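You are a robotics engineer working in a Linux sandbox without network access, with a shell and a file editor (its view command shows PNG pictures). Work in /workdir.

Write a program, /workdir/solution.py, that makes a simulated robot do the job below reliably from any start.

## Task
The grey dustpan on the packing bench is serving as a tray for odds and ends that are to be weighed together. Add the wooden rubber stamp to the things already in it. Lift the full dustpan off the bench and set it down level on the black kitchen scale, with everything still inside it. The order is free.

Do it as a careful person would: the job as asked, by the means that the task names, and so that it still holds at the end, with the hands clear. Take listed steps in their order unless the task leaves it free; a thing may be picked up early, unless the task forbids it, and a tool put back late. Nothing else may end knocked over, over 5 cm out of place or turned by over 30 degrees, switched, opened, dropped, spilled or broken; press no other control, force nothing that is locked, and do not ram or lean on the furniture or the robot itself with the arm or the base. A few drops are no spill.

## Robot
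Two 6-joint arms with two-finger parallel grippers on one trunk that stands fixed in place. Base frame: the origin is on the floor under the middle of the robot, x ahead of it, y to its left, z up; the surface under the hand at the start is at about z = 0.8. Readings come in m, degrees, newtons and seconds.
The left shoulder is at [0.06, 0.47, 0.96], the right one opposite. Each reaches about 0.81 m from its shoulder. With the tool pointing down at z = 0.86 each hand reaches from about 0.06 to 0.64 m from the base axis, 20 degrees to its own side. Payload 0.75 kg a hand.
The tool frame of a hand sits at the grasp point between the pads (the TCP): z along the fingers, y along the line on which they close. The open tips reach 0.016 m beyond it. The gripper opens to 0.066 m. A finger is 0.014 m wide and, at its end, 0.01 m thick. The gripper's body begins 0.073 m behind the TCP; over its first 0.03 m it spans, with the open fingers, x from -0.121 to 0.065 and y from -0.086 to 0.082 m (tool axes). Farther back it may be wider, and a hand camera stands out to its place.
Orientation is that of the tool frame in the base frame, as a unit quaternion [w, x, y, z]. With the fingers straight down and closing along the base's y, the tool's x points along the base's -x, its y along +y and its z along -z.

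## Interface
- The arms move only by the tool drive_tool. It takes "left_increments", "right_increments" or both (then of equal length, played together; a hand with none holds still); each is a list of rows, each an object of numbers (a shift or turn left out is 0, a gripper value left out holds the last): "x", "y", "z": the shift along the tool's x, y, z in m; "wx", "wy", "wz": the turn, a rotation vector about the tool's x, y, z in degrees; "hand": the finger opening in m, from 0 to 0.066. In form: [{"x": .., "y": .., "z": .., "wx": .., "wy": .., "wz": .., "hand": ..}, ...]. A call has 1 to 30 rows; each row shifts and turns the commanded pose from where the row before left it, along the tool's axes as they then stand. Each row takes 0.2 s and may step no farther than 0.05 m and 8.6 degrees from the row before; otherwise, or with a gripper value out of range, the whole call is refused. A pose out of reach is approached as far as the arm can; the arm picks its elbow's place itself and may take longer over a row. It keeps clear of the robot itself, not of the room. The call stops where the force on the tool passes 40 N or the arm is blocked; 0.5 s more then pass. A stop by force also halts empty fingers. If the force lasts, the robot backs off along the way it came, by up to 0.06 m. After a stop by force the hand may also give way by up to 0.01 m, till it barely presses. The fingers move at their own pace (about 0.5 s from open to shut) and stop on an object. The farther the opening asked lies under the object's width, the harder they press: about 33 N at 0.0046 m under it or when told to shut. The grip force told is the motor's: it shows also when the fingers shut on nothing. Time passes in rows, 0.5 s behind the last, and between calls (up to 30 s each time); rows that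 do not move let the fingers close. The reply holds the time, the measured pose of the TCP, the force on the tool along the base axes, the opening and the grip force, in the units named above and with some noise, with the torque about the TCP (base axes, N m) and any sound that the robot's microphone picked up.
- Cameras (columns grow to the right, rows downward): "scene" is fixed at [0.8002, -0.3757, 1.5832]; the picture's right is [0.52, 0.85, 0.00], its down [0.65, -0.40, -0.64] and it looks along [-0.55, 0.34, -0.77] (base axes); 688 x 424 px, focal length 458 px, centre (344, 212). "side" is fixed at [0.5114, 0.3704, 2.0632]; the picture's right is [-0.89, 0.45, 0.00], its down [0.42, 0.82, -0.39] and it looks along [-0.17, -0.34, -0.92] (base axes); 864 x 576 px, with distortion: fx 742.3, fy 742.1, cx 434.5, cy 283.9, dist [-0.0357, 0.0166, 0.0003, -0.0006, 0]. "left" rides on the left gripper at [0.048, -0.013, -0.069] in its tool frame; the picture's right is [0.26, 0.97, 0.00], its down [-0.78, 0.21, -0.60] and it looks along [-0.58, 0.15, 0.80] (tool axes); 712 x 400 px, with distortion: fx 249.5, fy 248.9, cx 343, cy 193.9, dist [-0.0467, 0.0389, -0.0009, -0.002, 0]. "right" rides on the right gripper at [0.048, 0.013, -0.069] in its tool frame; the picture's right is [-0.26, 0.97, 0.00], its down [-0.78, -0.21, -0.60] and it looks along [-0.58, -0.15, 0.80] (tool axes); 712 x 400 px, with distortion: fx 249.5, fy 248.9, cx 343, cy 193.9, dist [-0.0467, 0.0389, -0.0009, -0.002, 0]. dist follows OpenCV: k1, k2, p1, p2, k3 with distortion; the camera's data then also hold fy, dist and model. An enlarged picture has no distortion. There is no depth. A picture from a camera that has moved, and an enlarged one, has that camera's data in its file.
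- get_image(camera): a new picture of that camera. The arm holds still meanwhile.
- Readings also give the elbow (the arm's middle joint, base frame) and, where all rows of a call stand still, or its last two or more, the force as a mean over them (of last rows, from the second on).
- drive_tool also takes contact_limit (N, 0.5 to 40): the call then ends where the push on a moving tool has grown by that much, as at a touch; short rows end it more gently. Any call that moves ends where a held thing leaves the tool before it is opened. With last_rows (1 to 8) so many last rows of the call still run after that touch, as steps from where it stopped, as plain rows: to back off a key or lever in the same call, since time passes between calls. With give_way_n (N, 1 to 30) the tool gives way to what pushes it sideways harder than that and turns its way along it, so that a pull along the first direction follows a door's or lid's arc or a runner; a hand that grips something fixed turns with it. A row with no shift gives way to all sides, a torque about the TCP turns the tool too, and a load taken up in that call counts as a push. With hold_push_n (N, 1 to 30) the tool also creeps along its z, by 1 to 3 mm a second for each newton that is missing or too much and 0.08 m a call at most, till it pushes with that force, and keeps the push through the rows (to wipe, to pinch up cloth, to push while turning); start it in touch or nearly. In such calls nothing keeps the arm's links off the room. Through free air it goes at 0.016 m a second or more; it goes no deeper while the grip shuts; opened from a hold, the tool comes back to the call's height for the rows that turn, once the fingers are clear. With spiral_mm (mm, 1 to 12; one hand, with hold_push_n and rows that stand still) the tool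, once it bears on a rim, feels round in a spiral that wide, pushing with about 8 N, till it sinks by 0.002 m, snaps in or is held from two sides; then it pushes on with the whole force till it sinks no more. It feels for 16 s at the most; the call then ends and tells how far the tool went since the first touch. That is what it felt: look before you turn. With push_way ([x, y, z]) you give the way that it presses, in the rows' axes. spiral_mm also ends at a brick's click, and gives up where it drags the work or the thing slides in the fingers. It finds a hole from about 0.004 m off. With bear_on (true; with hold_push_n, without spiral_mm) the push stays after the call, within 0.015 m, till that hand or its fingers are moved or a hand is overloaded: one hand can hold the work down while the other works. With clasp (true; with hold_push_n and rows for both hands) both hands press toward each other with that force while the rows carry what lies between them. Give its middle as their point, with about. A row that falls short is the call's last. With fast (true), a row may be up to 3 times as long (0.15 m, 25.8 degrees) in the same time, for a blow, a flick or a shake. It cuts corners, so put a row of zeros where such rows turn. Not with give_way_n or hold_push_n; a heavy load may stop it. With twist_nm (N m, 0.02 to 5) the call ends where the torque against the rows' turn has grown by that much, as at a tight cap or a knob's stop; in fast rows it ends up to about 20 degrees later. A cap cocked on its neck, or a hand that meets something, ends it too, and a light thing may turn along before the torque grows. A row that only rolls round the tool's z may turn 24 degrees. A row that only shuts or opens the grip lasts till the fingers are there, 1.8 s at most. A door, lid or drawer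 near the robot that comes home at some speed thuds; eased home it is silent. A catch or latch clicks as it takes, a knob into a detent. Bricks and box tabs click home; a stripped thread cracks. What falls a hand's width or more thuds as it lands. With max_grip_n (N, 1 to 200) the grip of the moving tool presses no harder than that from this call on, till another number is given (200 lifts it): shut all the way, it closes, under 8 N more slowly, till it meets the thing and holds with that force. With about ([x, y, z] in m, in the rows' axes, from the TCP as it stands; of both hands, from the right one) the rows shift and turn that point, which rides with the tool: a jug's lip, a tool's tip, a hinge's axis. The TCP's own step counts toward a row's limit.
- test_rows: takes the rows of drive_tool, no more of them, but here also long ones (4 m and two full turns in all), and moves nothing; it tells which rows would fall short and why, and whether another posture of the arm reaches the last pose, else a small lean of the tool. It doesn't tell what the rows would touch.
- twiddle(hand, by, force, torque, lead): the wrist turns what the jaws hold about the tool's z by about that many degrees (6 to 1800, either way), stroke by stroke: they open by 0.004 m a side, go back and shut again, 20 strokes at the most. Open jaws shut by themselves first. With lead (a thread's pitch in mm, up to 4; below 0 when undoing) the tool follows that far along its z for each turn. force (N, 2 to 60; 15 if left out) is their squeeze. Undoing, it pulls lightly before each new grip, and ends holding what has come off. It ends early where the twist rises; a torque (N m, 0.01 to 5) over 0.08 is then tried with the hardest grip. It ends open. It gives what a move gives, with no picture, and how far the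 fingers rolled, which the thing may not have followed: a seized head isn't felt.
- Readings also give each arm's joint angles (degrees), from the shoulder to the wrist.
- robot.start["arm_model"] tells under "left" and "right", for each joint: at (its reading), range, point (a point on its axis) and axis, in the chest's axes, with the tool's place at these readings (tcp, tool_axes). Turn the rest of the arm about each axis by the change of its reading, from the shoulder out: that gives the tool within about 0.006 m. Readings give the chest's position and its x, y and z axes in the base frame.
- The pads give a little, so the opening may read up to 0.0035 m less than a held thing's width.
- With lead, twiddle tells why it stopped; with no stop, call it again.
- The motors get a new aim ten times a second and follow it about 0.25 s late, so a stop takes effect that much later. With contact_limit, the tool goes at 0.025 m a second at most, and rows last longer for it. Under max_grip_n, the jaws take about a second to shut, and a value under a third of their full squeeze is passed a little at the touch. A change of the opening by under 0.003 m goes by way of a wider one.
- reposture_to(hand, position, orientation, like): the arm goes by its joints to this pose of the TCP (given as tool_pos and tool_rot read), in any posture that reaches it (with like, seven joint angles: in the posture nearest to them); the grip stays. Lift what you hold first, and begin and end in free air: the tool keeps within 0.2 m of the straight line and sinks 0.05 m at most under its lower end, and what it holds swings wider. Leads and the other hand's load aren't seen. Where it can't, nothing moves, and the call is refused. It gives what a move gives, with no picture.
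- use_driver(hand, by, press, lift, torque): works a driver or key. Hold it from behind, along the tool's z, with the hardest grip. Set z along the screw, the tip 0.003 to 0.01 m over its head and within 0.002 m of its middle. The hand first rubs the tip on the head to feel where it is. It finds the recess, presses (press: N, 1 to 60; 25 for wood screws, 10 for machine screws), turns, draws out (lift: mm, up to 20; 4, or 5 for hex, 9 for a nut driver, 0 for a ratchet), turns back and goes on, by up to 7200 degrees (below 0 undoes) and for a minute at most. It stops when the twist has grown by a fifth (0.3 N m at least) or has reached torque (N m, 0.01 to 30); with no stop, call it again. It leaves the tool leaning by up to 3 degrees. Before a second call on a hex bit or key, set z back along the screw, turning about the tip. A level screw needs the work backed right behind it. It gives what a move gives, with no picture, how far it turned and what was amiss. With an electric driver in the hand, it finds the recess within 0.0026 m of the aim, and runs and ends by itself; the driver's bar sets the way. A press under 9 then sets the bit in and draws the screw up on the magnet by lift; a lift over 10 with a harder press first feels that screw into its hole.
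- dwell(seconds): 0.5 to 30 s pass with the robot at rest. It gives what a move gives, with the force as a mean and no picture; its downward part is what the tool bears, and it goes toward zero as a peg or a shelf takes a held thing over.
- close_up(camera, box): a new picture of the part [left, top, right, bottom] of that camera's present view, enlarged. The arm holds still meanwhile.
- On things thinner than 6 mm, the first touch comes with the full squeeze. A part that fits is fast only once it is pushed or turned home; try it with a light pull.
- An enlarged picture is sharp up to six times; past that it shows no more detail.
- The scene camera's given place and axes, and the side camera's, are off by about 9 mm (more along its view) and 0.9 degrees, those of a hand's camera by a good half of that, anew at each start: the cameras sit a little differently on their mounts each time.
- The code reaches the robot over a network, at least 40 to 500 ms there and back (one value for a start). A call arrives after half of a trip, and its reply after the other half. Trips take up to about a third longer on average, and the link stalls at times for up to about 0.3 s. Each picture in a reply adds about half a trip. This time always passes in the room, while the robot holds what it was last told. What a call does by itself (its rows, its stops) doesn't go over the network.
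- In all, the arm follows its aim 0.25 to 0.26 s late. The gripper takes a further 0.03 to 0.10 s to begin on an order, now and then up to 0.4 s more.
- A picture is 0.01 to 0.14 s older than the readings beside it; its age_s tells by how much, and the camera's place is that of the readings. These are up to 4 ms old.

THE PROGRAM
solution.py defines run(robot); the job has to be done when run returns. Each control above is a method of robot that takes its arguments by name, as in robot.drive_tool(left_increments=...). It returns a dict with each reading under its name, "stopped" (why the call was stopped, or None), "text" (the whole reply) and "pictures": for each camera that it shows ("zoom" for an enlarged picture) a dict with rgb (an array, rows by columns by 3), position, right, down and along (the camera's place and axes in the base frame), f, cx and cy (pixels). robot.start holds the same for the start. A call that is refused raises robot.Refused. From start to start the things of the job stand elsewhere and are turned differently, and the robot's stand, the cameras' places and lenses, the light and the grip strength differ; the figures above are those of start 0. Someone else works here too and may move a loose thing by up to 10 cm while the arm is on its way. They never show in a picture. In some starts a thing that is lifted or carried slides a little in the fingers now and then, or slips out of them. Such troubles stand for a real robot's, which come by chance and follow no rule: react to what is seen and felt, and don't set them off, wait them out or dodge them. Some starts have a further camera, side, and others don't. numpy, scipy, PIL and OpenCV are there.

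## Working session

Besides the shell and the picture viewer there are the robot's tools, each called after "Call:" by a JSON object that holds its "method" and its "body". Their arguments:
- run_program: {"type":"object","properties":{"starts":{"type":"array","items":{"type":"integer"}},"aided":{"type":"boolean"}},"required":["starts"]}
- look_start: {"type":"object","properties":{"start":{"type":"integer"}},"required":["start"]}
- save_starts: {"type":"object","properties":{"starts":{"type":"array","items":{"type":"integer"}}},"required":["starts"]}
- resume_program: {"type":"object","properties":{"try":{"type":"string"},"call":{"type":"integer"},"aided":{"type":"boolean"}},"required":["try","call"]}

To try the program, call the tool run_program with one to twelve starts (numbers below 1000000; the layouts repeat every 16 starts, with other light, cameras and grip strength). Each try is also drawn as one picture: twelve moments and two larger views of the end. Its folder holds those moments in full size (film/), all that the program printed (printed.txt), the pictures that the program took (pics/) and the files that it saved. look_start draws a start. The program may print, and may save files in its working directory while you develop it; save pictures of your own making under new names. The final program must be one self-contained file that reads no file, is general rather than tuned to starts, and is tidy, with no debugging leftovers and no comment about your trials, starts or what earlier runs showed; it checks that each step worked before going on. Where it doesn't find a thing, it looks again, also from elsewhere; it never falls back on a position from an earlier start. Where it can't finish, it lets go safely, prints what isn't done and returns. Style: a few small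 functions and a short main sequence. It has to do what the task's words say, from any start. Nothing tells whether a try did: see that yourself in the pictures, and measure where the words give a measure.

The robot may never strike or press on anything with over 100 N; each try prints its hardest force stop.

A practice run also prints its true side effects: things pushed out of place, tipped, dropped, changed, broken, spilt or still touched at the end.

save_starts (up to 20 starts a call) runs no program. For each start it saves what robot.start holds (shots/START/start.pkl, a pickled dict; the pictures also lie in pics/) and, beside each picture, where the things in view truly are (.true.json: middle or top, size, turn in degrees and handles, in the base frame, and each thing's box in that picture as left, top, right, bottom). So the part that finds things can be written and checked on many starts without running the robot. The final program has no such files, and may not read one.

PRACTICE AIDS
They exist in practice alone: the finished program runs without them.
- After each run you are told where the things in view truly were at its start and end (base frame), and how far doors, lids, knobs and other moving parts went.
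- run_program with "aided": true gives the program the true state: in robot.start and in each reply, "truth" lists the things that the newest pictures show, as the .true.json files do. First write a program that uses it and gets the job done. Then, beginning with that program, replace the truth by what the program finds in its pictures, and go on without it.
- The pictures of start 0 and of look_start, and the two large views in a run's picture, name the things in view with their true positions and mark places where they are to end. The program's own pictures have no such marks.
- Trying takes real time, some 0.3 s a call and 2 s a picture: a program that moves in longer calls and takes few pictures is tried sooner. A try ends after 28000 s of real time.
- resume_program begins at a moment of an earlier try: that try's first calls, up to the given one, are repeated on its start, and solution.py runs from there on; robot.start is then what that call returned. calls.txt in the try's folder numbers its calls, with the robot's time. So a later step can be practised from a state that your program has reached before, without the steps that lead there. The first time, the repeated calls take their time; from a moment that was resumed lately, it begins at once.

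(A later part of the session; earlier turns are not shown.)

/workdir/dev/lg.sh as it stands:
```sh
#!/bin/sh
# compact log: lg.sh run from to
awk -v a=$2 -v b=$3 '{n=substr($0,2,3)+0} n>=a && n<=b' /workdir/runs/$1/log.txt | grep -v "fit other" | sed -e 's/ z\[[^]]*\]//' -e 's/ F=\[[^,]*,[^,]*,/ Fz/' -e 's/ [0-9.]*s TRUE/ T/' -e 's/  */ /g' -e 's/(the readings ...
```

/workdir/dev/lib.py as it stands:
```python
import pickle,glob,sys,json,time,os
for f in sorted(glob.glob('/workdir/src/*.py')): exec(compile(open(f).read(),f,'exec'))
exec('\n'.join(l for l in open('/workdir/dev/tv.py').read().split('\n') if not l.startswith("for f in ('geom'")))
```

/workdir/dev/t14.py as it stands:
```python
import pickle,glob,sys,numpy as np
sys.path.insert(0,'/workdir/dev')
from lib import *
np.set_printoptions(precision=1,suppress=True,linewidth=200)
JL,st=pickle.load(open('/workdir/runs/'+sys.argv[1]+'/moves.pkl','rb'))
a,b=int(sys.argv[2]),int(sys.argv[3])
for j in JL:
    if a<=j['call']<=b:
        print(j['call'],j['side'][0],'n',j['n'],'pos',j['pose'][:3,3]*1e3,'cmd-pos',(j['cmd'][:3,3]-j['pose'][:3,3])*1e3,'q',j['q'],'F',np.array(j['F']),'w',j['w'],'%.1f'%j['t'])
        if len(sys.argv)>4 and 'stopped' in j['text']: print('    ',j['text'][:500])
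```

Call:
{"method": "run_program", "body": {"starts": [25,103,109,110,111,112,113,114,115,116,117,118], "aided": true}}

```text
start 25: the program ran to its end; ended at 310 s after 150 calls; force stops 0; side effects: label sheet was pushed out of place; picture: runs/015_start25/film.png
truly, at the start (base frame, m): rubber stamp middle [0.459, -0.071, 0.839], turned -13.0 degrees; dustpan top [0.45, 0.137, 0.805], turned 0.0 degrees; dustpan middle [0.412, 0.137, 0.832], turned 0.0 degrees; kitchen scale pan top [0.425, -0.282, 0.824], turned 0.0 degrees; kitchen scale middle [0.425, -0.3, 0.812], turned 0.0 degrees; kitchen scale tare button middle [0.503, -0.406, 0.825], slid to -0.0 (shut 0.0, open 0.002); packing slip middle [0.61, -0.312, 0.8]; this way up label middle [0.598, -0.153, 0.801], turned -90.0 degrees; empty tape core middle [0.45, 0.198, 0.828], turned -90.0 degrees; marker pen middle [0.475, 0.087, 0.813], turned -90.0 degrees; label backing sheet middle [0.635, -0.1, 0.8], turned -90.0 degrees; fragile label middle [0.598, -0.047, 0.801], turned -90.0 degrees; checked label middle [0.671, -0.153, 0.801], turned -90.0 degrees; packing slip middle [0.61, -0.475, 0.8]; heavy label middle [0.671, -0.047, 0.801], turned -90.0 degrees
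truly, at the end (base frame, m): rubber stamp middle [0.39, -0.369, 0.866], turned 0.0 degrees; dustpan top [0.42, -0.265, 0.829], turned 0.0 degrees; dustpan middle [0.382, -0.265, 0.856], turned 0.0 degrees; kitchen scale pan top [0.425, -0.282, 0.824], turned 0.0 degrees; empty tape core middle [0.388, -0.26, 0.851], turned -82.0 degrees; marker pen middle [0.445, -0.316, 0.836], turned -89.0 degrees; kitchen scale middle [0.425, -0.3, 0.812], turned 0.0 degrees; kitchen scale tare button middle [0.503, -0.406, 0.825], slid to -0.0 (shut 0.0, open 0.002)
truly, parts that move: kitchen scale tare button slides from 0 (shut) to 2 (open) mm: -0 at the start, -0 to -0 on the way, -0 at the end
Looking again, since the dustpan slipped out of the fingers.
Done: the dustpan is on the scale, with the stamp and its other things in it.

start 103: the program ran to its end; ended at 245 s after 109 calls; force stops 0; side effects: none; picture: runs/015_start103/film.png
truly, at the start (base frame, m): rubber stamp middle [0.437, -0.103, 0.839], turned 53.0 degrees; dustpan top [0.4, 0.137, 0.805], turned 0.0 degrees; dustpan middle [0.362, 0.137, 0.832], turned 0.0 degrees; kitchen scale pan top [0.375, -0.282, 0.824], turned 0.0 degrees; empty tape core middle [0.4, 0.198, 0.828], turned -90.0 degrees; marker pen middle [0.425, 0.087, 0.813], turned -90.0 degrees; kitchen scale middle [0.375, -0.3, 0.812], turned 0.0 degrees; fragile label middle [0.548, -0.047, 0.801], turned -90.0 degrees; this way up label middle [0.548, -0.153, 0.801], turned -90.0 degrees; sponge middle [0.57, 0.34, 0.816]; kitchen scale tare button middle [0.453, -0.406, 0.825], slid to -0.0 (shut 0.0, open 0.002); heavy label middle [0.621, -0.047, 0.801], turned -90.0 degrees; label backing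 sheet middle [0.585, -0.1, 0.8], turned -90.0 degrees; packing slip middle [0.56, -0.312, 0.8]; spare tape roll middle [0.705, 0.11, 0.824], turned -90.0 degrees; checked label middle [0.621, -0.153, 0.801], turned -90.0 degrees
truly, at the end (base frame, m): rubber stamp middle [0.359, -0.289, 0.867], turned 100.0 degrees; dustpan top [0.374, -0.26, 0.829], turned 1.0 degrees; dustpan middle [0.337, -0.261, 0.856], turned 1.0 degrees; kitchen scale pan top [0.375, -0.282, 0.824], turned 0.0 degrees; marker pen middle [0.391, -0.31, 0.836], turned -89.0 degrees; kitchen scale tare button middle [0.453, -0.406, 0.825], slid to -0.0 (shut 0.0, open 0.002); kitchen scale middle [0.375, -0.3, 0.812], turned 0.0 degrees; empty tape core middle [0.369, -0.199, 0.852], turned -88.0 degrees
truly, parts that move: kitchen scale tare button slides from 0 (shut) to 2 (open) mm: -0 at the start, -0 to -0 on the way, -0 at the end
Done: the dustpan is on the scale, with the stamp and its other things in it.

start 109: the program ran to its end; ended at 222 s after 114 calls; force stops 0; side effects: none; picture: runs/015_start109/film.png
truly, at the start (base frame, m): rubber stamp middle [0.468, -0.076, 0.839], turned 114.0 degrees; dustpan top [0.4, 0.137, 0.805], turned 0.0 degrees; dustpan middle [0.362, 0.137, 0.832], turned 0.0 degrees; kitchen scale pan top [0.375, -0.282, 0.824], turned 0.0 degrees; empty tape core middle [0.4, 0.197, 0.828], turned -90.0 degrees; marker pen middle [0.425, 0.087, 0.813], turned -90.0 degrees; kitchen scale middle [0.375, -0.3, 0.812], turned 0.0 degrees; fragile label middle [0.548, -0.047, 0.801], turned -90.0 degrees; sponge middle [0.57, 0.34, 0.816]; kitchen scale tare button middle [0.453, -0.406, 0.825], slid to -0.0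 (shut 0.0, open 0.002); this way up label middle [0.548, -0.153, 0.801], turned -90.0 degrees; heavy label middle [0.621, -0.047, 0.801], turned -90.0 degrees; label backing sheet middle [0.585, -0.1, 0.8], turned -90.0 degrees; packing slip middle [0.56, -0.312, 0.8]; spare tape roll middle [0.705, 0.11, 0.824], turned -90.0 degrees; checked label middle [0.621, -0.153, 0.801], turned -90.0 degrees
truly, at the end (base frame, m): rubber stamp middle [0.368, -0.267, 0.867], turned 83.0 degrees; dustpan top [0.376, -0.255, 0.829], turned -1.0 degrees; dustpan middle [0.338, -0.254, 0.856], turned -1.0 degrees; kitchen scale pan top [0.375, -0.282, 0.824], turned 0.0 degrees; marker pen middle [0.392, -0.304, 0.836], turned -92.0 degrees; kitchen scale tare button middle [0.453, -0.406, 0.825], slid to -0.0 (shut 0.0, open 0.002); kitchen scale middle [0.375, -0.3, 0.812], turned 0.0 degrees; empty tape core middle [0.374, -0.194, 0.852], turned -90.0 degrees
truly, parts that move: kitchen scale tare button slides from 0 (shut) to 2 (open) mm: -0 at the start, -0 to -0 on the way, -0 at the end
Done: the dustpan is on the scale, with the stamp and its other things in it.

start 110: the program ran to its end; ended at 262 s after 112 calls; force stops 0; side effects: none; picture: runs/015_start110/film.png
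truly, at the start (base frame, m): rubber stamp middle [0.427, -0.045, 0.839], turned -162.0 degrees; dustpan top [0.4, 0.137, 0.805], turned 0.0 degrees; dustpan middle [0.362, 0.137, 0.832], turned 0.0 degrees; kitchen scale pan top [0.375, -0.282, 0.824], turned 0.0 degrees; empty tape core middle [0.4, 0.198, 0.828], turned -90.0 degrees; marker pen middle [0.425, 0.087, 0.813], turned -90.0 degrees; kitchen scale middle [0.375, -0.3, 0.812], turned 0.0 degrees; kitchen scale tare button middle [0.453, -0.406, 0.825], slid to -0.0 (shut 0.0, open 0.002); this way up label middle [0.548, -0.153, 0.801], turned -90.0 degrees; packing slip middle [0.56, -0.312, 0.8]; fragile label middle [0.548, -0.047, 0.801], turned -90.0 degrees; label backing sheet middle [0.585, -0.1, 0.8], turned -90.0 degrees; checked label middle [0.621, -0.153, 0.801], turned -90.0 degrees; sponge middle [0.57, 0.34, 0.816]; heavy label middle [0.621, -0.047, 0.801], turned -90.0 degrees; spare tape roll middle [0.705, 0.11, 0.824], turned -90.0 degrees
truly, at the end (base frame, m): rubber stamp middle [0.364, -0.282, 0.867], turned -84.0 degrees; dustpan top [0.376, -0.255, 0.829], turned 0.0 degrees; dustpan middle [0.339, -0.255, 0.856], turned 0.0 degrees; kitchen scale pan top [0.375, -0.282, 0.824], turned 0.0 degrees; marker pen middle [0.394, -0.304, 0.836], turned -89.0 degrees; kitchen scale tare button middle [0.453, -0.406, 0.825], slid to -0.0 (shut 0.0, open 0.002); kitchen scale middle [0.375, -0.3, 0.812], turned 0.0 degrees; empty tape core middle [0.374, -0.193, 0.852], turned -89.0 degrees
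truly, parts that move: kitchen scale tare button slides from 0 (shut) to 2 (open) mm: -0 at the start, -0 to -0 on the way, -0 at the end
Done: the dustpan is on the scale, with the stamp and its other things in it.

start 111: the program ran to its end; ended at 264 s after 114 calls; force stops 0; side effects: none; picture: runs/015_start111/film.png
truly, at the start (base frame, m): rubber stamp middle [0.428, -0.045, 0.839], turned -38.0 degrees; dustpan top [0.4, 0.187, 0.805], turned 0.0 degrees; dustpan middle [0.362, 0.187, 0.832], turned 0.0 degrees; kitchen scale pan top [0.375, -0.232, 0.824], turned 0.0 degrees; empty tape core middle [0.4, 0.247, 0.828], turned -90.0 degrees; marker pen middle [0.425, 0.137, 0.813], turned -90.0 degrees; kitchen scale middle [0.375, -0.25, 0.812], turned 0.0 degrees; fragile label middle [0.548, 0.003, 0.801], turned -90.0 degrees; sponge middle [0.57, 0.39, 0.816]; heavy label middle [0.621, 0.003, 0.801], turned -90.0 degrees; spare tape roll middle [0.705, 0.16, 0.824], turned -90.0 degrees; this way up label middle [0.548, -0.103, 0.801], turned -90.0 degrees; label backing sheet middle [0.585, -0.05, 0.8], turned -90.0 degrees; kitchen scale tare button middle [0.453, -0.356, 0.825], slid to -0.0 (shut 0.0, open 0.002); packing slip middle [0.56, -0.262, 0.8]; checked label middle [0.621, -0.103, 0.801], turned -90.0 degrees
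truly, at the end (base frame, m): rubber stamp middle [0.357, -0.228, 0.867], turned -98.0 degrees; dustpan top [0.377, -0.209, 0.829], turned -1.0 degrees; dustpan middle [0.339, -0.209, 0.856], turned -1.0 degrees; kitchen scale pan top [0.375, -0.232, 0.824], turned 0.0 degrees; kitchen scale tare button middle [0.453, -0.356, 0.825], slid to -0.0 (shut 0.0, open 0.002); marker pen middle [0.392, -0.26, 0.836], turned -90.0 degrees; kitchen scale middle [0.375, -0.25, 0.812], turned 0.0 degrees
truly, parts that move: kitchen scale tare button slides from 0 (shut) to 2 (open) mm: -0 at the start, -0 to -0 on the way, -0 at the end; top desk pedestal drawer slides from 0 (shut) to 455 (open) mm: 0 at the start, 0 to 0 on the way, 0 at the end
Done: the dustpan is on the scale, with the stamp and its other things in it.

start 112: the program ran to its end; ended at 297 s after 130 calls; force stops 1, the hardest at 44 N; side effects: none; picture: runs/015_start112/film.png
truly, at the start (base frame, m): rubber stamp middle [0.363, -0.114, 0.839], turned -146.0 degrees; dustpan top [0.4, 0.137, 0.805], turned 0.0 degrees; dustpan middle [0.362, 0.137, 0.832], turned 0.0 degrees; kitchen scale pan top [0.375, -0.282, 0.824], turned 0.0 degrees; empty tape core middle [0.4, 0.197, 0.828], turned -90.0 degrees; marker pen middle [0.425, 0.087, 0.813], turned -90.0 degrees; kitchen scale middle [0.375, -0.3, 0.812], turned 0.0 degrees; kitchen scale tare button middle [0.453, -0.406, 0.825], slid to -0.0 (shut 0.0, open 0.002); fragile label middle [0.548, -0.047, 0.801], turned -90.0 degrees; this way up label middle [0.548, -0.153, 0.801], turned -90.0 degrees; packing slip middle [0.56, -0.312, 0.8]; label backing sheet middle [0.585, -0.1, 0.8], turned -90.0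 degrees; checked label middle [0.621, -0.153, 0.801], turned -90.0 degrees; heavy label middle [0.621, -0.047, 0.801], turned -90.0 degrees; sponge middle [0.57, 0.34, 0.816]; spare tape roll middle [0.705, 0.11, 0.824], turned -90.0 degrees
truly, at the end (base frame, m): rubber stamp middle [0.351, -0.296, 0.867], turned -85.0 degrees; dustpan top [0.374, -0.262, 0.829], turned 0.0 degrees; dustpan middle [0.336, -0.261, 0.856], turned 0.0 degrees; kitchen scale pan top [0.375, -0.282, 0.824], turned 0.0 degrees; marker pen middle [0.388, -0.311, 0.836], turned -90.0 degrees; kitchen scale tare button middle [0.453, -0.406, 0.825], slid to -0.0 (shut 0.0, open 0.002); kitchen scale middle [0.375, -0.3, 0.812], turned 0.0 degrees; empty tape core middle [0.37, -0.201, 0.852], turned -90.0 degrees
truly, parts that move: kitchen scale tare button slides from 0 (shut) to 2 (open) mm: -0 at the start, -0 to -0 on the way, -0 at the end
Looking again, since the right arm was stopped: stopped in row 1 (right hand): the force on the tool passed its limit at 44 N (the readings are from after the stop); the commanded pose is now the measured one.
Done: the dustpan is on the scale, with the stamp and its other things in it.

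start 113: the program ran to its end; ended at 263 s after 113 calls; force stops 0; side effects: none; picture: runs/015_start113/film.png
truly, at the start (base frame, m): rubber stamp middle [0.459, -0.114, 0.839], turned 12.0 degrees; dustpan top [0.4, 0.137, 0.805], turned 0.0 degrees; dustpan middle [0.362, 0.137, 0.832], turned 0.0 degrees; kitchen scale pan top [0.375, -0.282, 0.824], turned 0.0 degrees; kitchen scale middle [0.375, -0.3, 0.812], turned 0.0 degrees; this way up label middle [0.548, -0.153, 0.801], turned -90.0 degrees; kitchen scale tare button middle [0.453, -0.406, 0.825], slid to -0.0 (shut 0.0, open 0.002); empty tape core middle [0.4, 0.197, 0.828], turned -90.0 degrees; packing slip middle [0.56, -0.312, 0.8]; marker pen middle [0.425, 0.087, 0.813], turned -90.0 degrees; fragile label middle [0.548, -0.047, 0.801], turned -90.0 degrees; label backing sheet middle [0.585, -0.1, 0.8], turned -90.0 degrees; checked label middle [0.621, -0.153, 0.801], turned -90.0 degrees; heavy label middle [0.621, -0.047, 0.801], turned -90.0 degrees; packing slip middle [0.56, -0.475, 0.8]
truly, at the end (base frame, m): rubber stamp middle [0.354, -0.285, 0.867], turned 85.0 degrees; dustpan top [0.375, -0.259, 0.829], turned -1.0 degrees; dustpan middle [0.337, -0.259, 0.856], turned -1.0 degrees; kitchen scale pan top [0.375, -0.282, 0.824], turned 0.0 degrees; marker pen middle [0.389, -0.31, 0.836], turned -92.0 degrees; kitchen scale tare button middle [0.453, -0.406, 0.825], slid to -0.0 (shut 0.0, open 0.002); kitchen scale middle [0.375, -0.3, 0.812], turned 0.0 degrees; empty tape core middle [0.371, -0.198, 0.852], turned -90.0 degrees
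truly, parts that move: kitchen scale tare button slides from 0 (shut) to 2 (open) mm: -0 at the start, -0 to -0 on the way, -0 at the end; top desk pedestal drawer slides from 0 (shut) to 455 (open) mm: 0 at the start, 0 to 0 on the way, 0 at the end
Done: the dustpan is on the scale, with the stamp and its other things in it.

start 114: the program ran to its end; ended at 1328 s after 418 calls; force stops 0; side effects: stamp on the floor; stamp was dropped, not set down; picture: runs/015_start114/film.png
truly, at the start (base frame, m): rubber stamp middle [0.421, -0.145, 0.839], turned -156.0 degrees; dustpan top [0.45, 0.087, 0.805], turned 0.0 degrees; dustpan middle [0.412, 0.087, 0.832], turned 0.0 degrees; kitchen scale pan top [0.425, -0.332, 0.824], turned 0.0 degrees; empty tape core middle [0.45, 0.148, 0.828], turned -90.0 degrees; marker pen middle [0.475, 0.037, 0.813], turned -90.0 degrees; kitchen scale middle [0.425, -0.35, 0.812], turned 0.0 degrees; fragile label middle [0.598, -0.097, 0.801], turned -90.0 degrees; sponge middle [0.62, 0.29, 0.816]; heavy label middle [0.671, -0.097, 0.801], turned -90.0 degrees; label backing sheet middle [0.635, -0.15, 0.8], turned -90.0 degrees
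truly, at the end (base frame, m): rubber stamp middle [-0.075, -0.345, 0.016], turned -135.0 degrees; dustpan top [0.426, -0.308, 0.829], turned -1.0 degrees; dustpan middle [0.388, -0.307, 0.856], turned -1.0 degrees; kitchen scale pan top [0.425, -0.332, 0.824], turned 0.0 degrees; marker pen middle [0.437, -0.357, 0.836], turned -95.0 degrees; kitchen scale middle [0.425, -0.35, 0.812], turned 0.0 degrees; empty tape core middle [0.43, -0.247, 0.852], turned -94.0 degrees; kitchen scale tare button middle [0.503, -0.456, 0.825], slid to -0.0 (shut 0.0, open 0.002)
truly, parts that move: kitchen scale tare button slides from 0 (shut) to 2 (open) mm: -0 at the start, -0 to -0 on the way, -0 at the end; top desk pedestal drawer slides from 0 (shut) to 455 (open) mm: 0 at the start, 0 to 0 on the way, 0 at the end; spray bottle trigger turns from 0 (shut) to 20 (open) degrees: -0 at the start, -0 to -0 on the way, -0 at the end
Looking again, since the stamp slipped out of the fingers.
Looking again, since the stamp is nowhere to be seen.
Looking again, since the stamp is nowhere to be seen.
Looking again, since the stamp is nowhere to be seen.
Looking again, since the dustpan slipped out of the fingers.
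Looking again, since the right arm was stopped: stopped in row 1 (right hand): the held thing left the tool; the commanded pose is now the measured one.
Looking again, since the stamp is not where it was seen.
Looking again, since the stamp is not where it was seen.
Looking again, since the stamp is not where it was seen.
Looking again, since the stamp is not where it was seen.
Looking again, since the stamp is not where it was seen.
Done: the dustpan is on the scale, with the stamp and its other things in it.

start 115: the program ran to its end; ended at 226 s after 111 calls; force stops 0; side effects: none; picture: runs/015_start115/film.png
truly, at the start (base frame, m): rubber stamp middle [0.468, -0.102, 0.839], turned 81.0 degrees; dustpan top [0.45, 0.137, 0.805], turned 0.0 degrees; dustpan middle [0.412, 0.137, 0.832], turned 0.0 degrees; kitchen scale pan top [0.425, -0.282, 0.824], turned 0.0 degrees; empty tape core middle [0.45, 0.197, 0.828], turned -90.0 degrees; marker pen middle [0.475, 0.087, 0.813], turned -90.0 degrees; kitchen scale middle [0.425, -0.3, 0.812], turned 0.0 degrees; fragile label middle [0.598, -0.047, 0.801], turned -90.0 degrees; this way up label middle [0.598, -0.153, 0.801], turned -90.0 degrees; kitchen scale tare button middle [0.503, -0.406, 0.825], slid to -0.0 (shut 0.0, open 0.002)
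truly, at the end (base frame, m): rubber stamp middle [0.411, -0.29, 0.867], turned 94.0 degrees; dustpan top [0.424, -0.254, 0.829], turned -1.0 degrees; dustpan middle [0.386, -0.254, 0.856], turned -1.0 degrees; kitchen scale pan top [0.425, -0.282, 0.824], turned 0.0 degrees; marker pen middle [0.438, -0.306, 0.836], turned -90.0 degrees; kitchen scale middle [0.425, -0.3, 0.812], turned 0.0 degrees; kitchen scale tare button middle [0.503, -0.406, 0.825], slid to -0.0 (shut 0.0, open 0.002); empty tape core middle [0.423, -0.194, 0.852], turned -91.0 degrees
truly, parts that move: kitchen scale tare button slides from 0 (shut) to 2 (open) mm: -0 at the start, -0 to -0 on the way, -0 at the end; top desk pedestal drawer slides from 0 (shut) to 455 (open) mm: 0 at the start, 0 to 0 on the way, 0 at the end
Done: the dustpan is on the scale, with the stamp and its other things in it.

start 116: the program ran to its end; ended at 379 s after 160 calls; force stops 0; side effects: none; picture: runs/015_start116/film.png
truly, at the start (base frame, m): rubber stamp middle [0.442, 0.011, 0.839], turned -22.0 degrees; dustpan top [0.45, 0.187, 0.805], turned 0.0 degrees; dustpan middle [0.412, 0.187, 0.832], turned 0.0 degrees; kitchen scale pan top [0.425, -0.232, 0.824], turned 0.0 degrees; empty tape core middle [0.45, 0.248, 0.828], turned -90.0 degrees; kitchen scale middle [0.425, -0.25, 0.812], turned 0.0 degrees; marker pen middle [0.475, 0.137, 0.813], turned -90.0 degrees; this way up label middle [0.598, -0.103, 0.801], turned -90.0 degrees; fragile label middle [0.598, 0.003, 0.801], turned -90.0 degrees; kitchen scale tare button middle [0.503, -0.356, 0.825], slid to -0.0 (shut 0.0, open 0.002); label backing sheet middle [0.635, -0.05, 0.8], turned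 -90.0 degrees; packing slip middle [0.61, -0.262, 0.8]; checked label middle [0.671, -0.103, 0.801], turned -90.0 degrees; heavy label middle [0.671, 0.003, 0.801], turned -90.0 degrees
truly, at the end (base frame, m): rubber stamp middle [0.415, -0.23, 0.867], turned -99.0 degrees; dustpan top [0.426, -0.206, 0.829], turned -1.0 degrees; dustpan middle [0.388, -0.206, 0.856], turned -1.0 degrees; kitchen scale pan top [0.425, -0.232, 0.824], turned 0.0 degrees; marker pen middle [0.439, -0.255, 0.836], turned -93.0 degrees; kitchen scale tare button middle [0.503, -0.356, 0.825], slid to -0.0 (shut 0.0, open 0.002); kitchen scale middle [0.425, -0.25, 0.812], turned 0.0 degrees
truly, parts that move: kitchen scale tare button slides from 0 (shut) to 2 (open) mm: -0 at the start, -0 to -0 on the way, -0 at the end; top desk pedestal drawer slides from 0 (shut) to 455 (open) mm: 0 at the start, 0 to 0 on the way, 0 at the end
Looking again, since the dustpan slipped out of the fingers.
Looking again, since the dustpan slipped out of the fingers.
Looking again, since the left arm was stopped: stopped in row 1 (left hand): the held thing left the tool; the commanded pose is now the measured one.
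Done: the dustpan is on the scale, with the stamp and its other things in it.

start 117: the program ran to its end; ended at 243 s after 116 calls; force stops 0; side effects: none; picture: runs/015_start117/film.png
truly, at the start (base frame, m): rubber stamp middle [0.454, 0.021, 0.839], turned -12.0 degrees; dustpan top [0.45, 0.187, 0.805], turned 0.0 degrees; dustpan middle [0.412, 0.187, 0.832], turned 0.0 degrees; kitchen scale pan top [0.425, -0.232, 0.824], turned 0.0 degrees; empty tape core middle [0.45, 0.247, 0.828], turned -90.0 degrees; marker pen middle [0.475, 0.137, 0.813], turned -90.0 degrees; kitchen scale middle [0.425, -0.25, 0.812], turned 0.0 degrees; fragile label middle [0.598, 0.003, 0.801], turned -90.0 degrees; label backing sheet middle [0.635, -0.05, 0.8], turned -90.0 degrees; this way up label middle [0.598, -0.103, 0.801], turned -90.0 degrees; kitchen scale tare button middle [0.503, -0.356, 0.825], slid to -0.0 (shut 0.0, open 0.002); heavy label middle [0.671, 0.003, 0.801], turned -90.0 degrees; sponge middle [0.62, 0.39, 0.816]
truly, at the end (base frame, m): rubber stamp middle [0.414, -0.229, 0.867], turned -90.0 degrees; dustpan top [0.429, -0.207, 0.829], turned -1.0 degrees; dustpan middle [0.391, -0.206, 0.856], turned -1.0 degrees; kitchen scale pan top [0.425, -0.232, 0.824], turned 0.0 degrees; marker pen middle [0.446, -0.256, 0.836], turned -92.0 degrees; kitchen scale tare button middle [0.503, -0.356, 0.825], slid to -0.0 (shut 0.0, open 0.002); kitchen scale middle [0.425, -0.25, 0.812], turned 0.0 degrees
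truly, parts that move: kitchen scale tare button slides from 0 (shut) to 2 (open) mm: -0 at the start, -0 to -0 on the way, -0 at the end; top desk pedestal drawer slides from 0 (shut) to 455 (open) mm: 0 at the start, 0 to 0 on the way, 0 at the end
Done: the dustpan is on the scale, with the stamp and its other things in it.

start 118: the program ran to its end; ended at 257 s after 110 calls; force stops 0; side effects: none; picture: runs/015_start118/film.png
truly, at the start (base frame, m): rubber stamp middle [0.396, -0.109, 0.839], turned -75.0 degrees; dustpan top [0.4, 0.137, 0.805], turned 0.0 degrees; dustpan middle [0.362, 0.137, 0.832], turned 0.0 degrees; kitchen scale pan top [0.375, -0.282, 0.824], turned 0.0 degrees; kitchen scale middle [0.375, -0.3, 0.812], turned 0.0 degrees; kitchen scale tare button middle [0.453, -0.406, 0.825], slid to -0.0 (shut 0.0, open 0.002); marker pen middle [0.425, 0.087, 0.813], turned -90.0 degrees; empty tape core middle [0.4, 0.198, 0.828], turned -90.0 degrees; packing slip middle [0.56, -0.312, 0.8]; this way up label middle [0.548, -0.153, 0.801], turned -90.0 degrees; label backing sheet middle [0.585, -0.1, 0.8], turned -90.0 degrees; checked label middle [0.621, -0.153, 0.801], turned -90.0 degrees; fragile label middle [0.548, -0.047, 0.801], turned -90.0 degrees; packing slip middle [0.56, -0.475, 0.8]; heavy label middle [0.621, -0.047, 0.801], turned -90.0 degrees
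truly, at the end (base frame, m): rubber stamp middle [0.366, -0.288, 0.867], turned -88.0 degrees; dustpan top [0.378, -0.258, 0.829], turned -1.0 degrees; dustpan middle [0.34, -0.257, 0.856], turned -1.0 degrees; kitchen scale pan top [0.375, -0.282, 0.824], turned 0.0 degrees; marker pen middle [0.399, -0.308, 0.836], turned -90.0 degrees; kitchen scale tare button middle [0.453, -0.406, 0.825], slid to -0.0 (shut 0.0, open 0.002); kitchen scale middle [0.375, -0.3, 0.812], turned 0.0 degrees; empty tape core middle [0.378, -0.198, 0.852], turned -92.0 degrees
truly, parts that move: kitchen scale tare button slides from 0 (shut) to 2 (open) mm: -0 at the start, -0 to -0 on the way, -0 at the end
Done: the dustpan is on the scale, with the stamp and its other things in it.
```

```bash
cd /workdir; dev/lg.sh 015_start114 7 42 180; python3 dev/t14.py 015_start114 22 34
```

```text
[ 7 6.8] load [11. 62. 0. 0. 0. 0. 0. 0. 0. 0. 0. 0.]
[ 8 6.8] fit stamp scene q=0.74 (422 -149 848 | -1.7 -1.0 22.6) T yaw -156.0 tilt 0 h[0.421, -0.145, 0.861]
[ 9 6.8] fit stamp scene q=0.73 (421 -147 845 | -2.6 -1.5 24.3) d[ -8 7 -16 -2 -2 2] T yaw -156.0 tilt 0 h[0.421, -0.145, 0.861]
[ 10 6.8] plan right tool (430 -154 861 | 5.2 -39.8 14.4) -> (446 53 865 | 26.1 -34.0 71.7) place (446 53 865 | 0.0 0.0 84.3) 0.7s
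[ 11 36.5] right grip 0.066 moved=[-0.7 -0.4 -1.7 0.1 0. -0.1] w=0.0660 g=0.0 Fz 1.9]
[ 14 44.9] right move (375 -169 930 | 5.2 -39.8 14.4) n=1 miss=[-2.4 1. 0.7 -0.2 0.2 0.3] w=0.0660 g=0.1 Fz 0.6]
[ 15 44.9] fit stamp right q=0.69 (425 -127 861 | 0.6 0.2 25.4) d[-5 27 0 1 0 1] T yaw -156.0 tilt 0 h[0.421, -0.145, 0.861]
[ 16 50.9] right move (392 -137 904 | 6.2 -39.4 15.2) n=1 miss=[ 1.5 -0.1 0.9 -0. -0.1 -0.2] w=0.0660 g=0.0 Fz 2.8]
[ 17 50.9] fit stamp right q=0.69 (422 -129 861 | 1.7 0.1 24.7) d[-3 -2 -1 1 0 -1] T yaw -156.0 tilt 0 h[0.421, -0.145, 0.861]
[ 18 56.3] right move (403 -135 884 | 6.9 -39.5 14.2) n=1 miss=[-0.9 0.9 0.2 0.1 0.1 0.2] w=0.0660 g=0.0 Fz 2.4]
[ 19 56.3] fit stamp right q=0.63 (419 -130 861 | 2.1 0.9 24.2) d[-3 -1 0 0 1 0] T yaw -156.0 tilt 0 h[0.421, -0.145, 0.861]
[ 20 61.3] right grip 0.066 moved=[ 1.3 1. 0.9 0.3 -0.1 -0. ] w=0.0660 g=0.0 Fz 1.8]
[ 21 62.9] right move (419 -130 861 | 7.1 -38.8 13.6) n=1 miss=[-1.4 -0.5 -0.7 -0.5 -0.2 0.2] w=0.0660 g=0.1 Fz 2.5]
[ 22 64.5] right grip 0 moved=[ 0.9 1.1 0.6 0.3 0. -0. ] w=0.0301 g=33.5 Fz 2.5]
[ 23 64.5] fit stamp scene q=0.56 (421 -146 844 | -3.5 -0.8 24.8) d[ 0 2 -1 -1 0 1] T yaw -156.0 tilt 0 h[0.421, -0.145, 0.861]
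[ 23 64.5] fit stamp scene q=0.57 (422 -146 845 | -3.1 -1.1 24.1) d[ 0 1 0 -1 0 0] T yaw -156.0 tilt 0 h[0.421, -0.145, 0.861]
[ 25 70.6] right move (418 -129 933 | 6.9 -38.9 13.9) n=2 miss=[ 0.1 0. -0.2 0. 0.1 -0.1] w=0.0314 g=0.5 Fz -9.9]
[ 25 70.6] PRINT Looking again, since the stamp slipped out of the fingers.
[ 27 75.9] right move (240 -470 1130 | 0.0 -30.0 0.0) n=1 miss=[-2.1 -5.6 -3.1 1.2 0.2 0.2] w=0.0298 g=33.0 Fz -10.7]
[ 28 75.9] fit pan scene q=0.76 (464 73 808 | -0.8 -0.1 0.5) d[0 0 0 0 0 0] T top[0.45, 0.087, 0.805] yaw 0.0 tilt 0 h[0.293, 0.087, 0.849]
[ 28 75.9] fit pan scene q=0.76 (464 73 808 | -0.7 -0.1 0.5) d[0 0 0 0 0 0] T top[0.45, 0.087, 0.805] yaw 0.0 tilt 0 h[0.293, 0.087, 0.849]
[ 29 75.9] fit scale scene q=0.84 (444 -365 815 | -0.8 -0.9 0.4) d[0 0 0 0 0 0] T yaw 0.0 tilt 0 c[0.425, -0.35, 0.812]
[ 29 75.9] fit scale scene q=0.84 (443 -365 814 | -0.8 -0.9 0.4) d[0 0 0 0 0 0] T yaw 0.0 tilt 0 c[0.425, -0.35, 0.812]
[ 30 75.9] fit stamp scene q=0.42 (414 152 819 | -107.3 46.3 88.3) T yaw -166.0 tilt 8 h[0.232, -0.471, 1.131]
[ 31 75.9] fit stamp side q=0.36 (357 -591 813 | 82.5 88.0 -52.7) T yaw -166.0 tilt 8 h[0.232, -0.471, 1.133]
[ 32 98.5] right grip 0.066 moved=[-1.2 -0.1 4.2 0.4 -0.5 -0.1] w=0.0659 g=0.0 Fz -2.9]
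[ 33 101.3] right move (300 -280 1080 | 0.0 -0.0 0.0) n=1 miss=[-1.2 -3.1 -0.3 -0.7 -0.5 -0. ] w=0.0659 g=0.0 Fz -9.9]
[ 34 101.3] fit stamp right q=0.42 (513 127 816 | 81.2 -7.9 -17.1) T yaw -135.0 tilt 89 h[-0.091, -0.33, 0.016]
[ 35 111.8] right move (240 -470 1130 | 0.0 -30.0 0.0) n=1 miss=[1.8 3.3 0.3 0. 0.6 0.4] w=0.0659 g=0.1 Fz 10.0]
[ 36 113.0] left grip 0.066 moved=[-2.3 -0.1 0. -0.1 -0.1 -0. ] w=0.0658 g=0.1 Fz 0.4]
[ 37 115.3] left move (300 280 1080 | 0.0 -0.0 0.0) n=1 miss=[-1.6 3. -2. 0.2 -0.3 -0.1] w=0.0658 g=0.1 Fz -9.1]
[ 38 115.3] fit stamp left q=0.00 None T yaw -135.0 tilt 89 h[-0.091, -0.33, 0.016]
[ 39 120.2] left move (240 470 1130 | 0.0 -30.0 0.0) n=1 miss=[ 4.6 -4. 0.9 -0.1 0.8 -0.1] w=0.0658 g=0.1 Fz 9.4]
[ 40 121.4] right grip 0.066 moved=[-0.4 -0.6 -1.3 0.2 0. -0.4] w=0.0659 g=0.1 Fz 4.0]
[ 41 125.2] right move (300 -80 1080 | 0.0 -0.0 0.0) n=1 miss=[-0.1 -2.2 0. -0.6 -0.8 0.2] w=0.0659 g=0.1 Fz -11.3]
[ 42 125.2] fit stamp right q=0.47 (330 -588 821 | 89.3 82.6 -50.5) T yaw -135.0 tilt 89 h[-0.091, -0.33, 0.016]
22 r n 1 pos [ 418.3 -129.   860.9] cmd-pos [ 2.  -0.1 -1.7] q [ 51.9  21.2 111.4 -59.1  24.8  87.4] F [-6.3 -8.1  2.5] w 0.0301 64.5
24 r n 5 pos [ 417.4 -130.4  914.3] cmd-pos [ 3.   1.  16.9] q [ 51.9  15.1 107.6 -42.2  32.2  68.4] F [ -1.1  -1.8 -10. ] w 0.0301 69.2
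25 r n 2 pos [ 418.4 -129.   932.7] cmd-pos [ 2.5  0.6 17.2] q [ 51.9  13.1 107.1 -41.3  32.8  67.4] F [-1.3 -1.8 -9.9] w 0.0314 70.6
26 r n 3 pos [ 393.9 -135.7  977.6] cmd-pos [-3.  -2.8  8.7] q [ 54.5   5.6 108.5 -38.6  38.2  65.3] F [ 9.4 12.4 -2.4] w 0.0298 72.1
27 r n 14 pos [ 237.9 -475.7 1126.9] cmd-pos [-1.1  0.5  6.4] q [ -7.1 -52.1 120.8   4.8  81.9  -6.5] F [  3.1  -0.1 -10.7] w 0.0298 75.9
32 r n 1 pos [ 236.7 -475.8 1131.1] cmd-pos [0.1 0.6 2.2] q [ -8.1 -52.4 120.2   5.5  82.4  -7. ] F [ 2.1 -1.6 -2.9] w 0.0659 98.5
33 r n 8 pos [ 298.8 -283.1 1079.7] cmd-pos [ 1.3  2.9 -0.5] q [ 38.6 -10.5  97.9  -0.8  92.7  38.5] F [-8.6 -8.4 -9.9] w 0.0659 101.3
```

View /workdir/runs/015_start114/film.png

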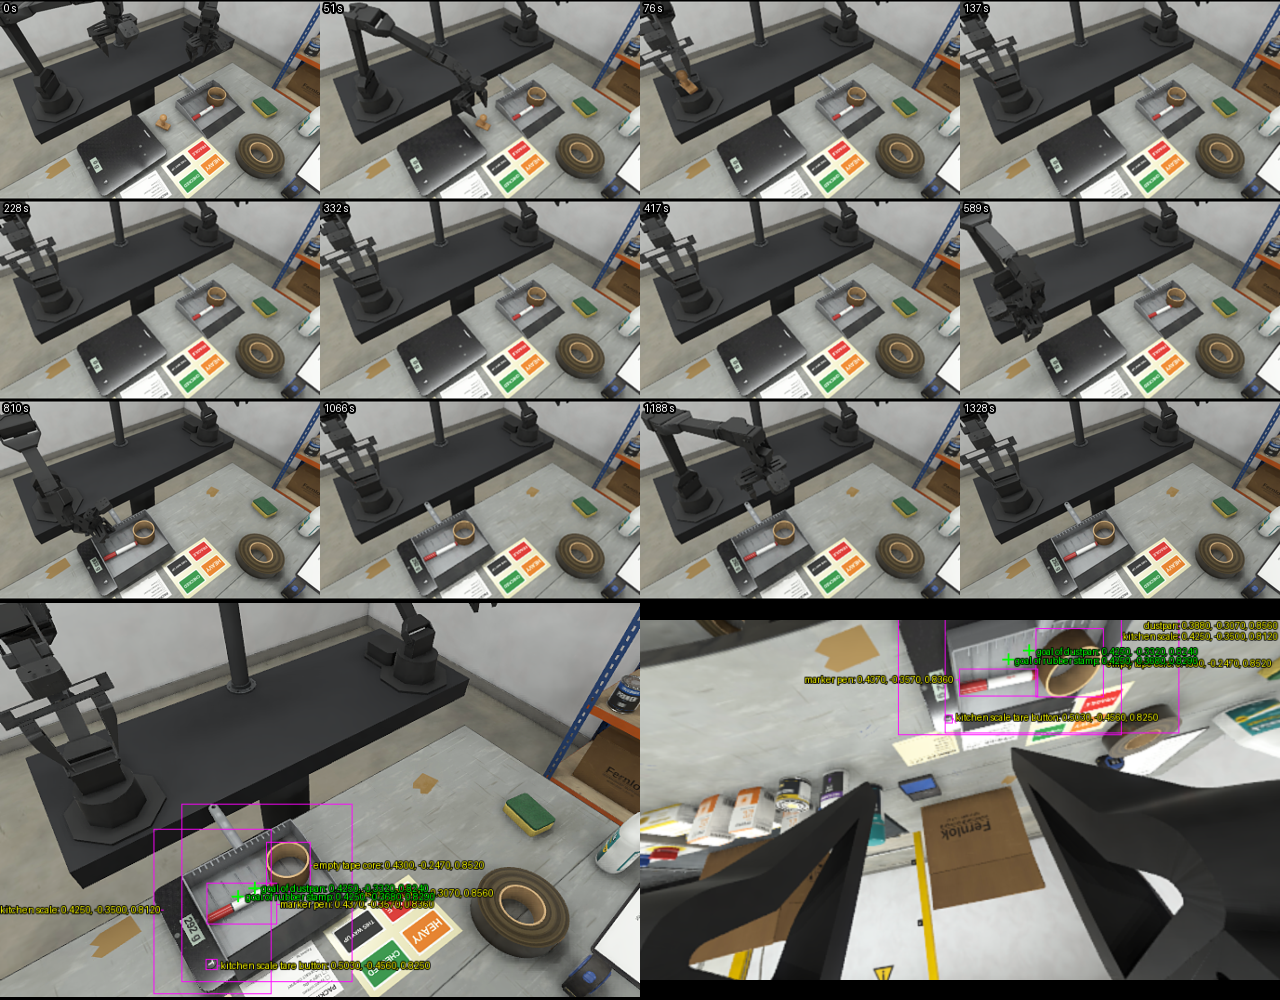

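```bash
cd /workdir && for r in 015_start25 015_start116 015_start112 014_start25 015_start114; do echo $r; grep -B2 -A3 "PRINT.*\(slipped\|stopped\)" runs/$r/log.txt | grep -v "fit other" | sed -e 's/ z\[[^]]*\]//' -e 's/ F=\[[^,]*,[^,]*,/ Fz/' -e 's/ [0-9.]*s TRUE/ T/' -e 's/  */ /g' -e 's/miss=\[[^]]*\]//' -e 's/moved=\[[^]]*\]//' -e 's/Looking again, since//' | grep -v "fit scale\|fit stamp\|STOPPED"| cut -c1-150; done
```

```text
015_start25
[101 228.7] right move (348 -48 878 | 11.7 -10.5 92.3) n=2  w=0.0000 g=26.0 Fz -8.9]
[101 228.7] PRINT  the dustpan slipped out of the fingers.
[102 229.8] right grip 0.025  w=0.0249 g=0.2 Fz -5.1]
[106 237.7] right move (240 -470 1130 | 0.0 -30.0 0.0) n=2  w=0.0249 g=0.0 Fz -8.6]
[107 237.7] fit pan scene q=0.76 (396 0 806 | -0.5 0.1 -1.2) d[ -1 -1 -47 0 -1 0] T top[0.421, -0.004, 0.805] yaw 0.0 tilt 0 h[0.264, -0.004, 0.849]
015_start116
[ 59 154.2] left move (369 226 884 | -17.0 -12.6 -78.6) n=2  w=0.0000 g=25.9 Fz -7.6]
[ 59 154.2] PRINT  the dustpan slipped out of the fingers.
[ 60 155.6] left grip 0.025  w=0.0250 g=0.1 Fz -7.9]
[ 63 163.0] left move (240 470 1130 | 0.0 -30.0 0.0) n=1  w=0.0250 g=0.1 Fz -9.5]
[ 64 163.0] fit pan scene q=0.76 (431 190 782 | -0.4 0.1 1.2) d[ -3 4 -54 0 0 0] T top[0.443, 0.193, 0.805] yaw 1.0 tilt 0 h[0.286, 0.192, 0.849]
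--
[ 82 208.2] left move (363 222 879 | -17.1 -14.6 -77.9) n=2  w=0.0052 g=0.2 Fz -7.6]
[ 82 208.2] PRINT  the dustpan slipped out of the fingers.
[ 83 209.4] PRINT  the left arm was stopped: stopped in row 1 (left hand): the held thing left the tool; the commanded pose is now the measured one.
[ 84 210.8] left grip 0.025  w=0.0251 g=0.1 Fz 3.6]
[ 87 218.3] left move (240 470 1130 | 0.0 -30.0 0.0) n=1  w=0.0251 g=0.1 Fz -10.4]
[ 88 218.3] fit pan scene q=0.76 (428 194 783 | -0.4 0.1 1.4) d[ 1 2 -54 0 0 0] T top[0.441, 0.198, 0.805] yaw 1.0 tilt 0 h[0.284, 0.196, 0.849]
015_start112
[ 83 202.1] fit pan right q=0.70 (384 3 794 | -0.7 -3.4 1.5) d[-4 3 0 1 0 0] T top[0.381, -0.001, 0.805] yaw 0.0 tilt 0 h[0.224, -0.001, 0.849]
[ 90 213.2] PRINT  the right arm was stopped: stopped in row 1 (right hand): the force on the tool passed its limit at 44 N (the readings are from aft
[ 92 219.1] right move (240 -470 1130 | 0.0 -30.0 0.0) n=1  w=0.0660 g=0.0 Fz -8.1]
[ 93 219.1] fit pan scene q=0.82 (377 6 809 | 0.1 0.6 -0.4) d[0 0 0 0 0 0] T top[0.381, -0.001, 0.805] yaw 0.0 tilt 0 h[0.224, -0.001, 0.849]
[ 93 219.1] fit pan scene q=0.82 (377 6 809 | 0.1 0.6 -0.5) d[0 0 0 0 0 0] T top[0.381, -0.001, 0.805] yaw 0.0 tilt 0 h[0.224, -0.001, 0.849]
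014_start25
[ 26 63.9] PRINT  the left arm was stopped: stopped in row 3 (left hand): the force on the tool passed its limit at 40 N (the readings are from after 
[ 28 68.1] after touch TRUE yaw -13.0 tilt 2 h[0.463, -0.073, 0.895]
[ 30 72.6] after touch TRUE yaw -13.0 tilt 1 h[0.464, -0.075, 0.861]
[ 32 77.1] after touch TRUE yaw -13.0 tilt 0 h[0.464, -0.075, 0.861]
--
[ 59 138.1] PRINT  the left arm was stopped: stopped in row 1 (left hand): the force on the tool passed its limit at 40 N (the readings are from after
[ 61 142.4] after touch TRUE yaw -15.0 tilt 1 h[0.467, -0.076, 0.885]
[ 63 146.9] after touch TRUE yaw -15.0 tilt 1 h[0.468, -0.078, 0.861]
[ 65 151.4] after touch TRUE yaw -15.0 tilt 1 h[0.468, -0.078, 0.861]
--
[164 350.3] right move (350 -44 872 | 11.1 -12.3 90.6) n=2  w=0.0000 g=25.8 Fz -9.2]
[164 350.3] PRINT  the dustpan slipped out of the fingers.
[165 351.4] right grip 0.025  w=0.0250 g=0.1 Fz -6.6]
[168 357.9] right move (240 -470 1130 | 0.0 -30.0 0.0) n=1  w=0.0250 g=0.0 Fz -7.5]
[169 357.9] fit pan scene q=0.80 (401 -7 807 | -0.3 -0.1 -3.1) d[ 3 -4 -46 0 -1 0] T top[0.426, -0.012, 0.805] yaw -2.0 tilt 0 h[0.269, -0.007, 0.849]
015_start114
[ 25 70.6] right move (418 -129 933 | 6.9 -38.9 13.9) n=2  w=0.0314 g=0.5 Fz -9.9]
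[ 25 70.6] PRINT  the stamp slipped out of the fingers.
[ 27 75.9] right move (240 -470 1130 | 0.0 -30.0 0.0) n=1  w=0.0298 g=33.0 Fz -10.7]
[ 28 75.9] fit pan scene q=0.76 (464 73 808 | -0.8 -0.1 0.5) d[0 0 0 0 0 0] T top[0.45, 0.087, 0.805] yaw 0.0 tilt 0 h[0.293, 0.087, 0.849]
[ 28 75.9] fit pan scene q=0.76 (464 73 808 | -0.7 -0.1 0.5) d[0 0 0 0 0 0] T top[0.45, 0.087, 0.805] yaw 0.0 tilt 0 h[0.293, 0.087, 0.849]
--
[159 513.8] right move (366 56 876 | 18.2 -21.7 88.8) n=2  w=0.0097 g=0.1 Fz -3.9]
[159 513.8] PRINT  the dustpan slipped out of the fingers.
[160 515.0] PRINT  the right arm was stopped: stopped in row 1 (right hand): the held thing left the tool; the commanded pose is now the measured one.
[161 516.4] right grip 0.025  w=0.0250 g=0.2 Fz 0.8]
[164 524.5] right move (240 -470 1130 | 0.0 -30.0 0.0) n=1  w=0.0250 g=0.1 Fz -9.5]
[165 524.5] fit pan scene q=0.76 (463 64 810 | -0.9 0.1 -0.7) d[ -4 -11 -53 0 0 -2] T top[0.448, 0.079, 0.805] yaw -1.0 tilt 0 h[0.291, 0.083, 0.849]
```

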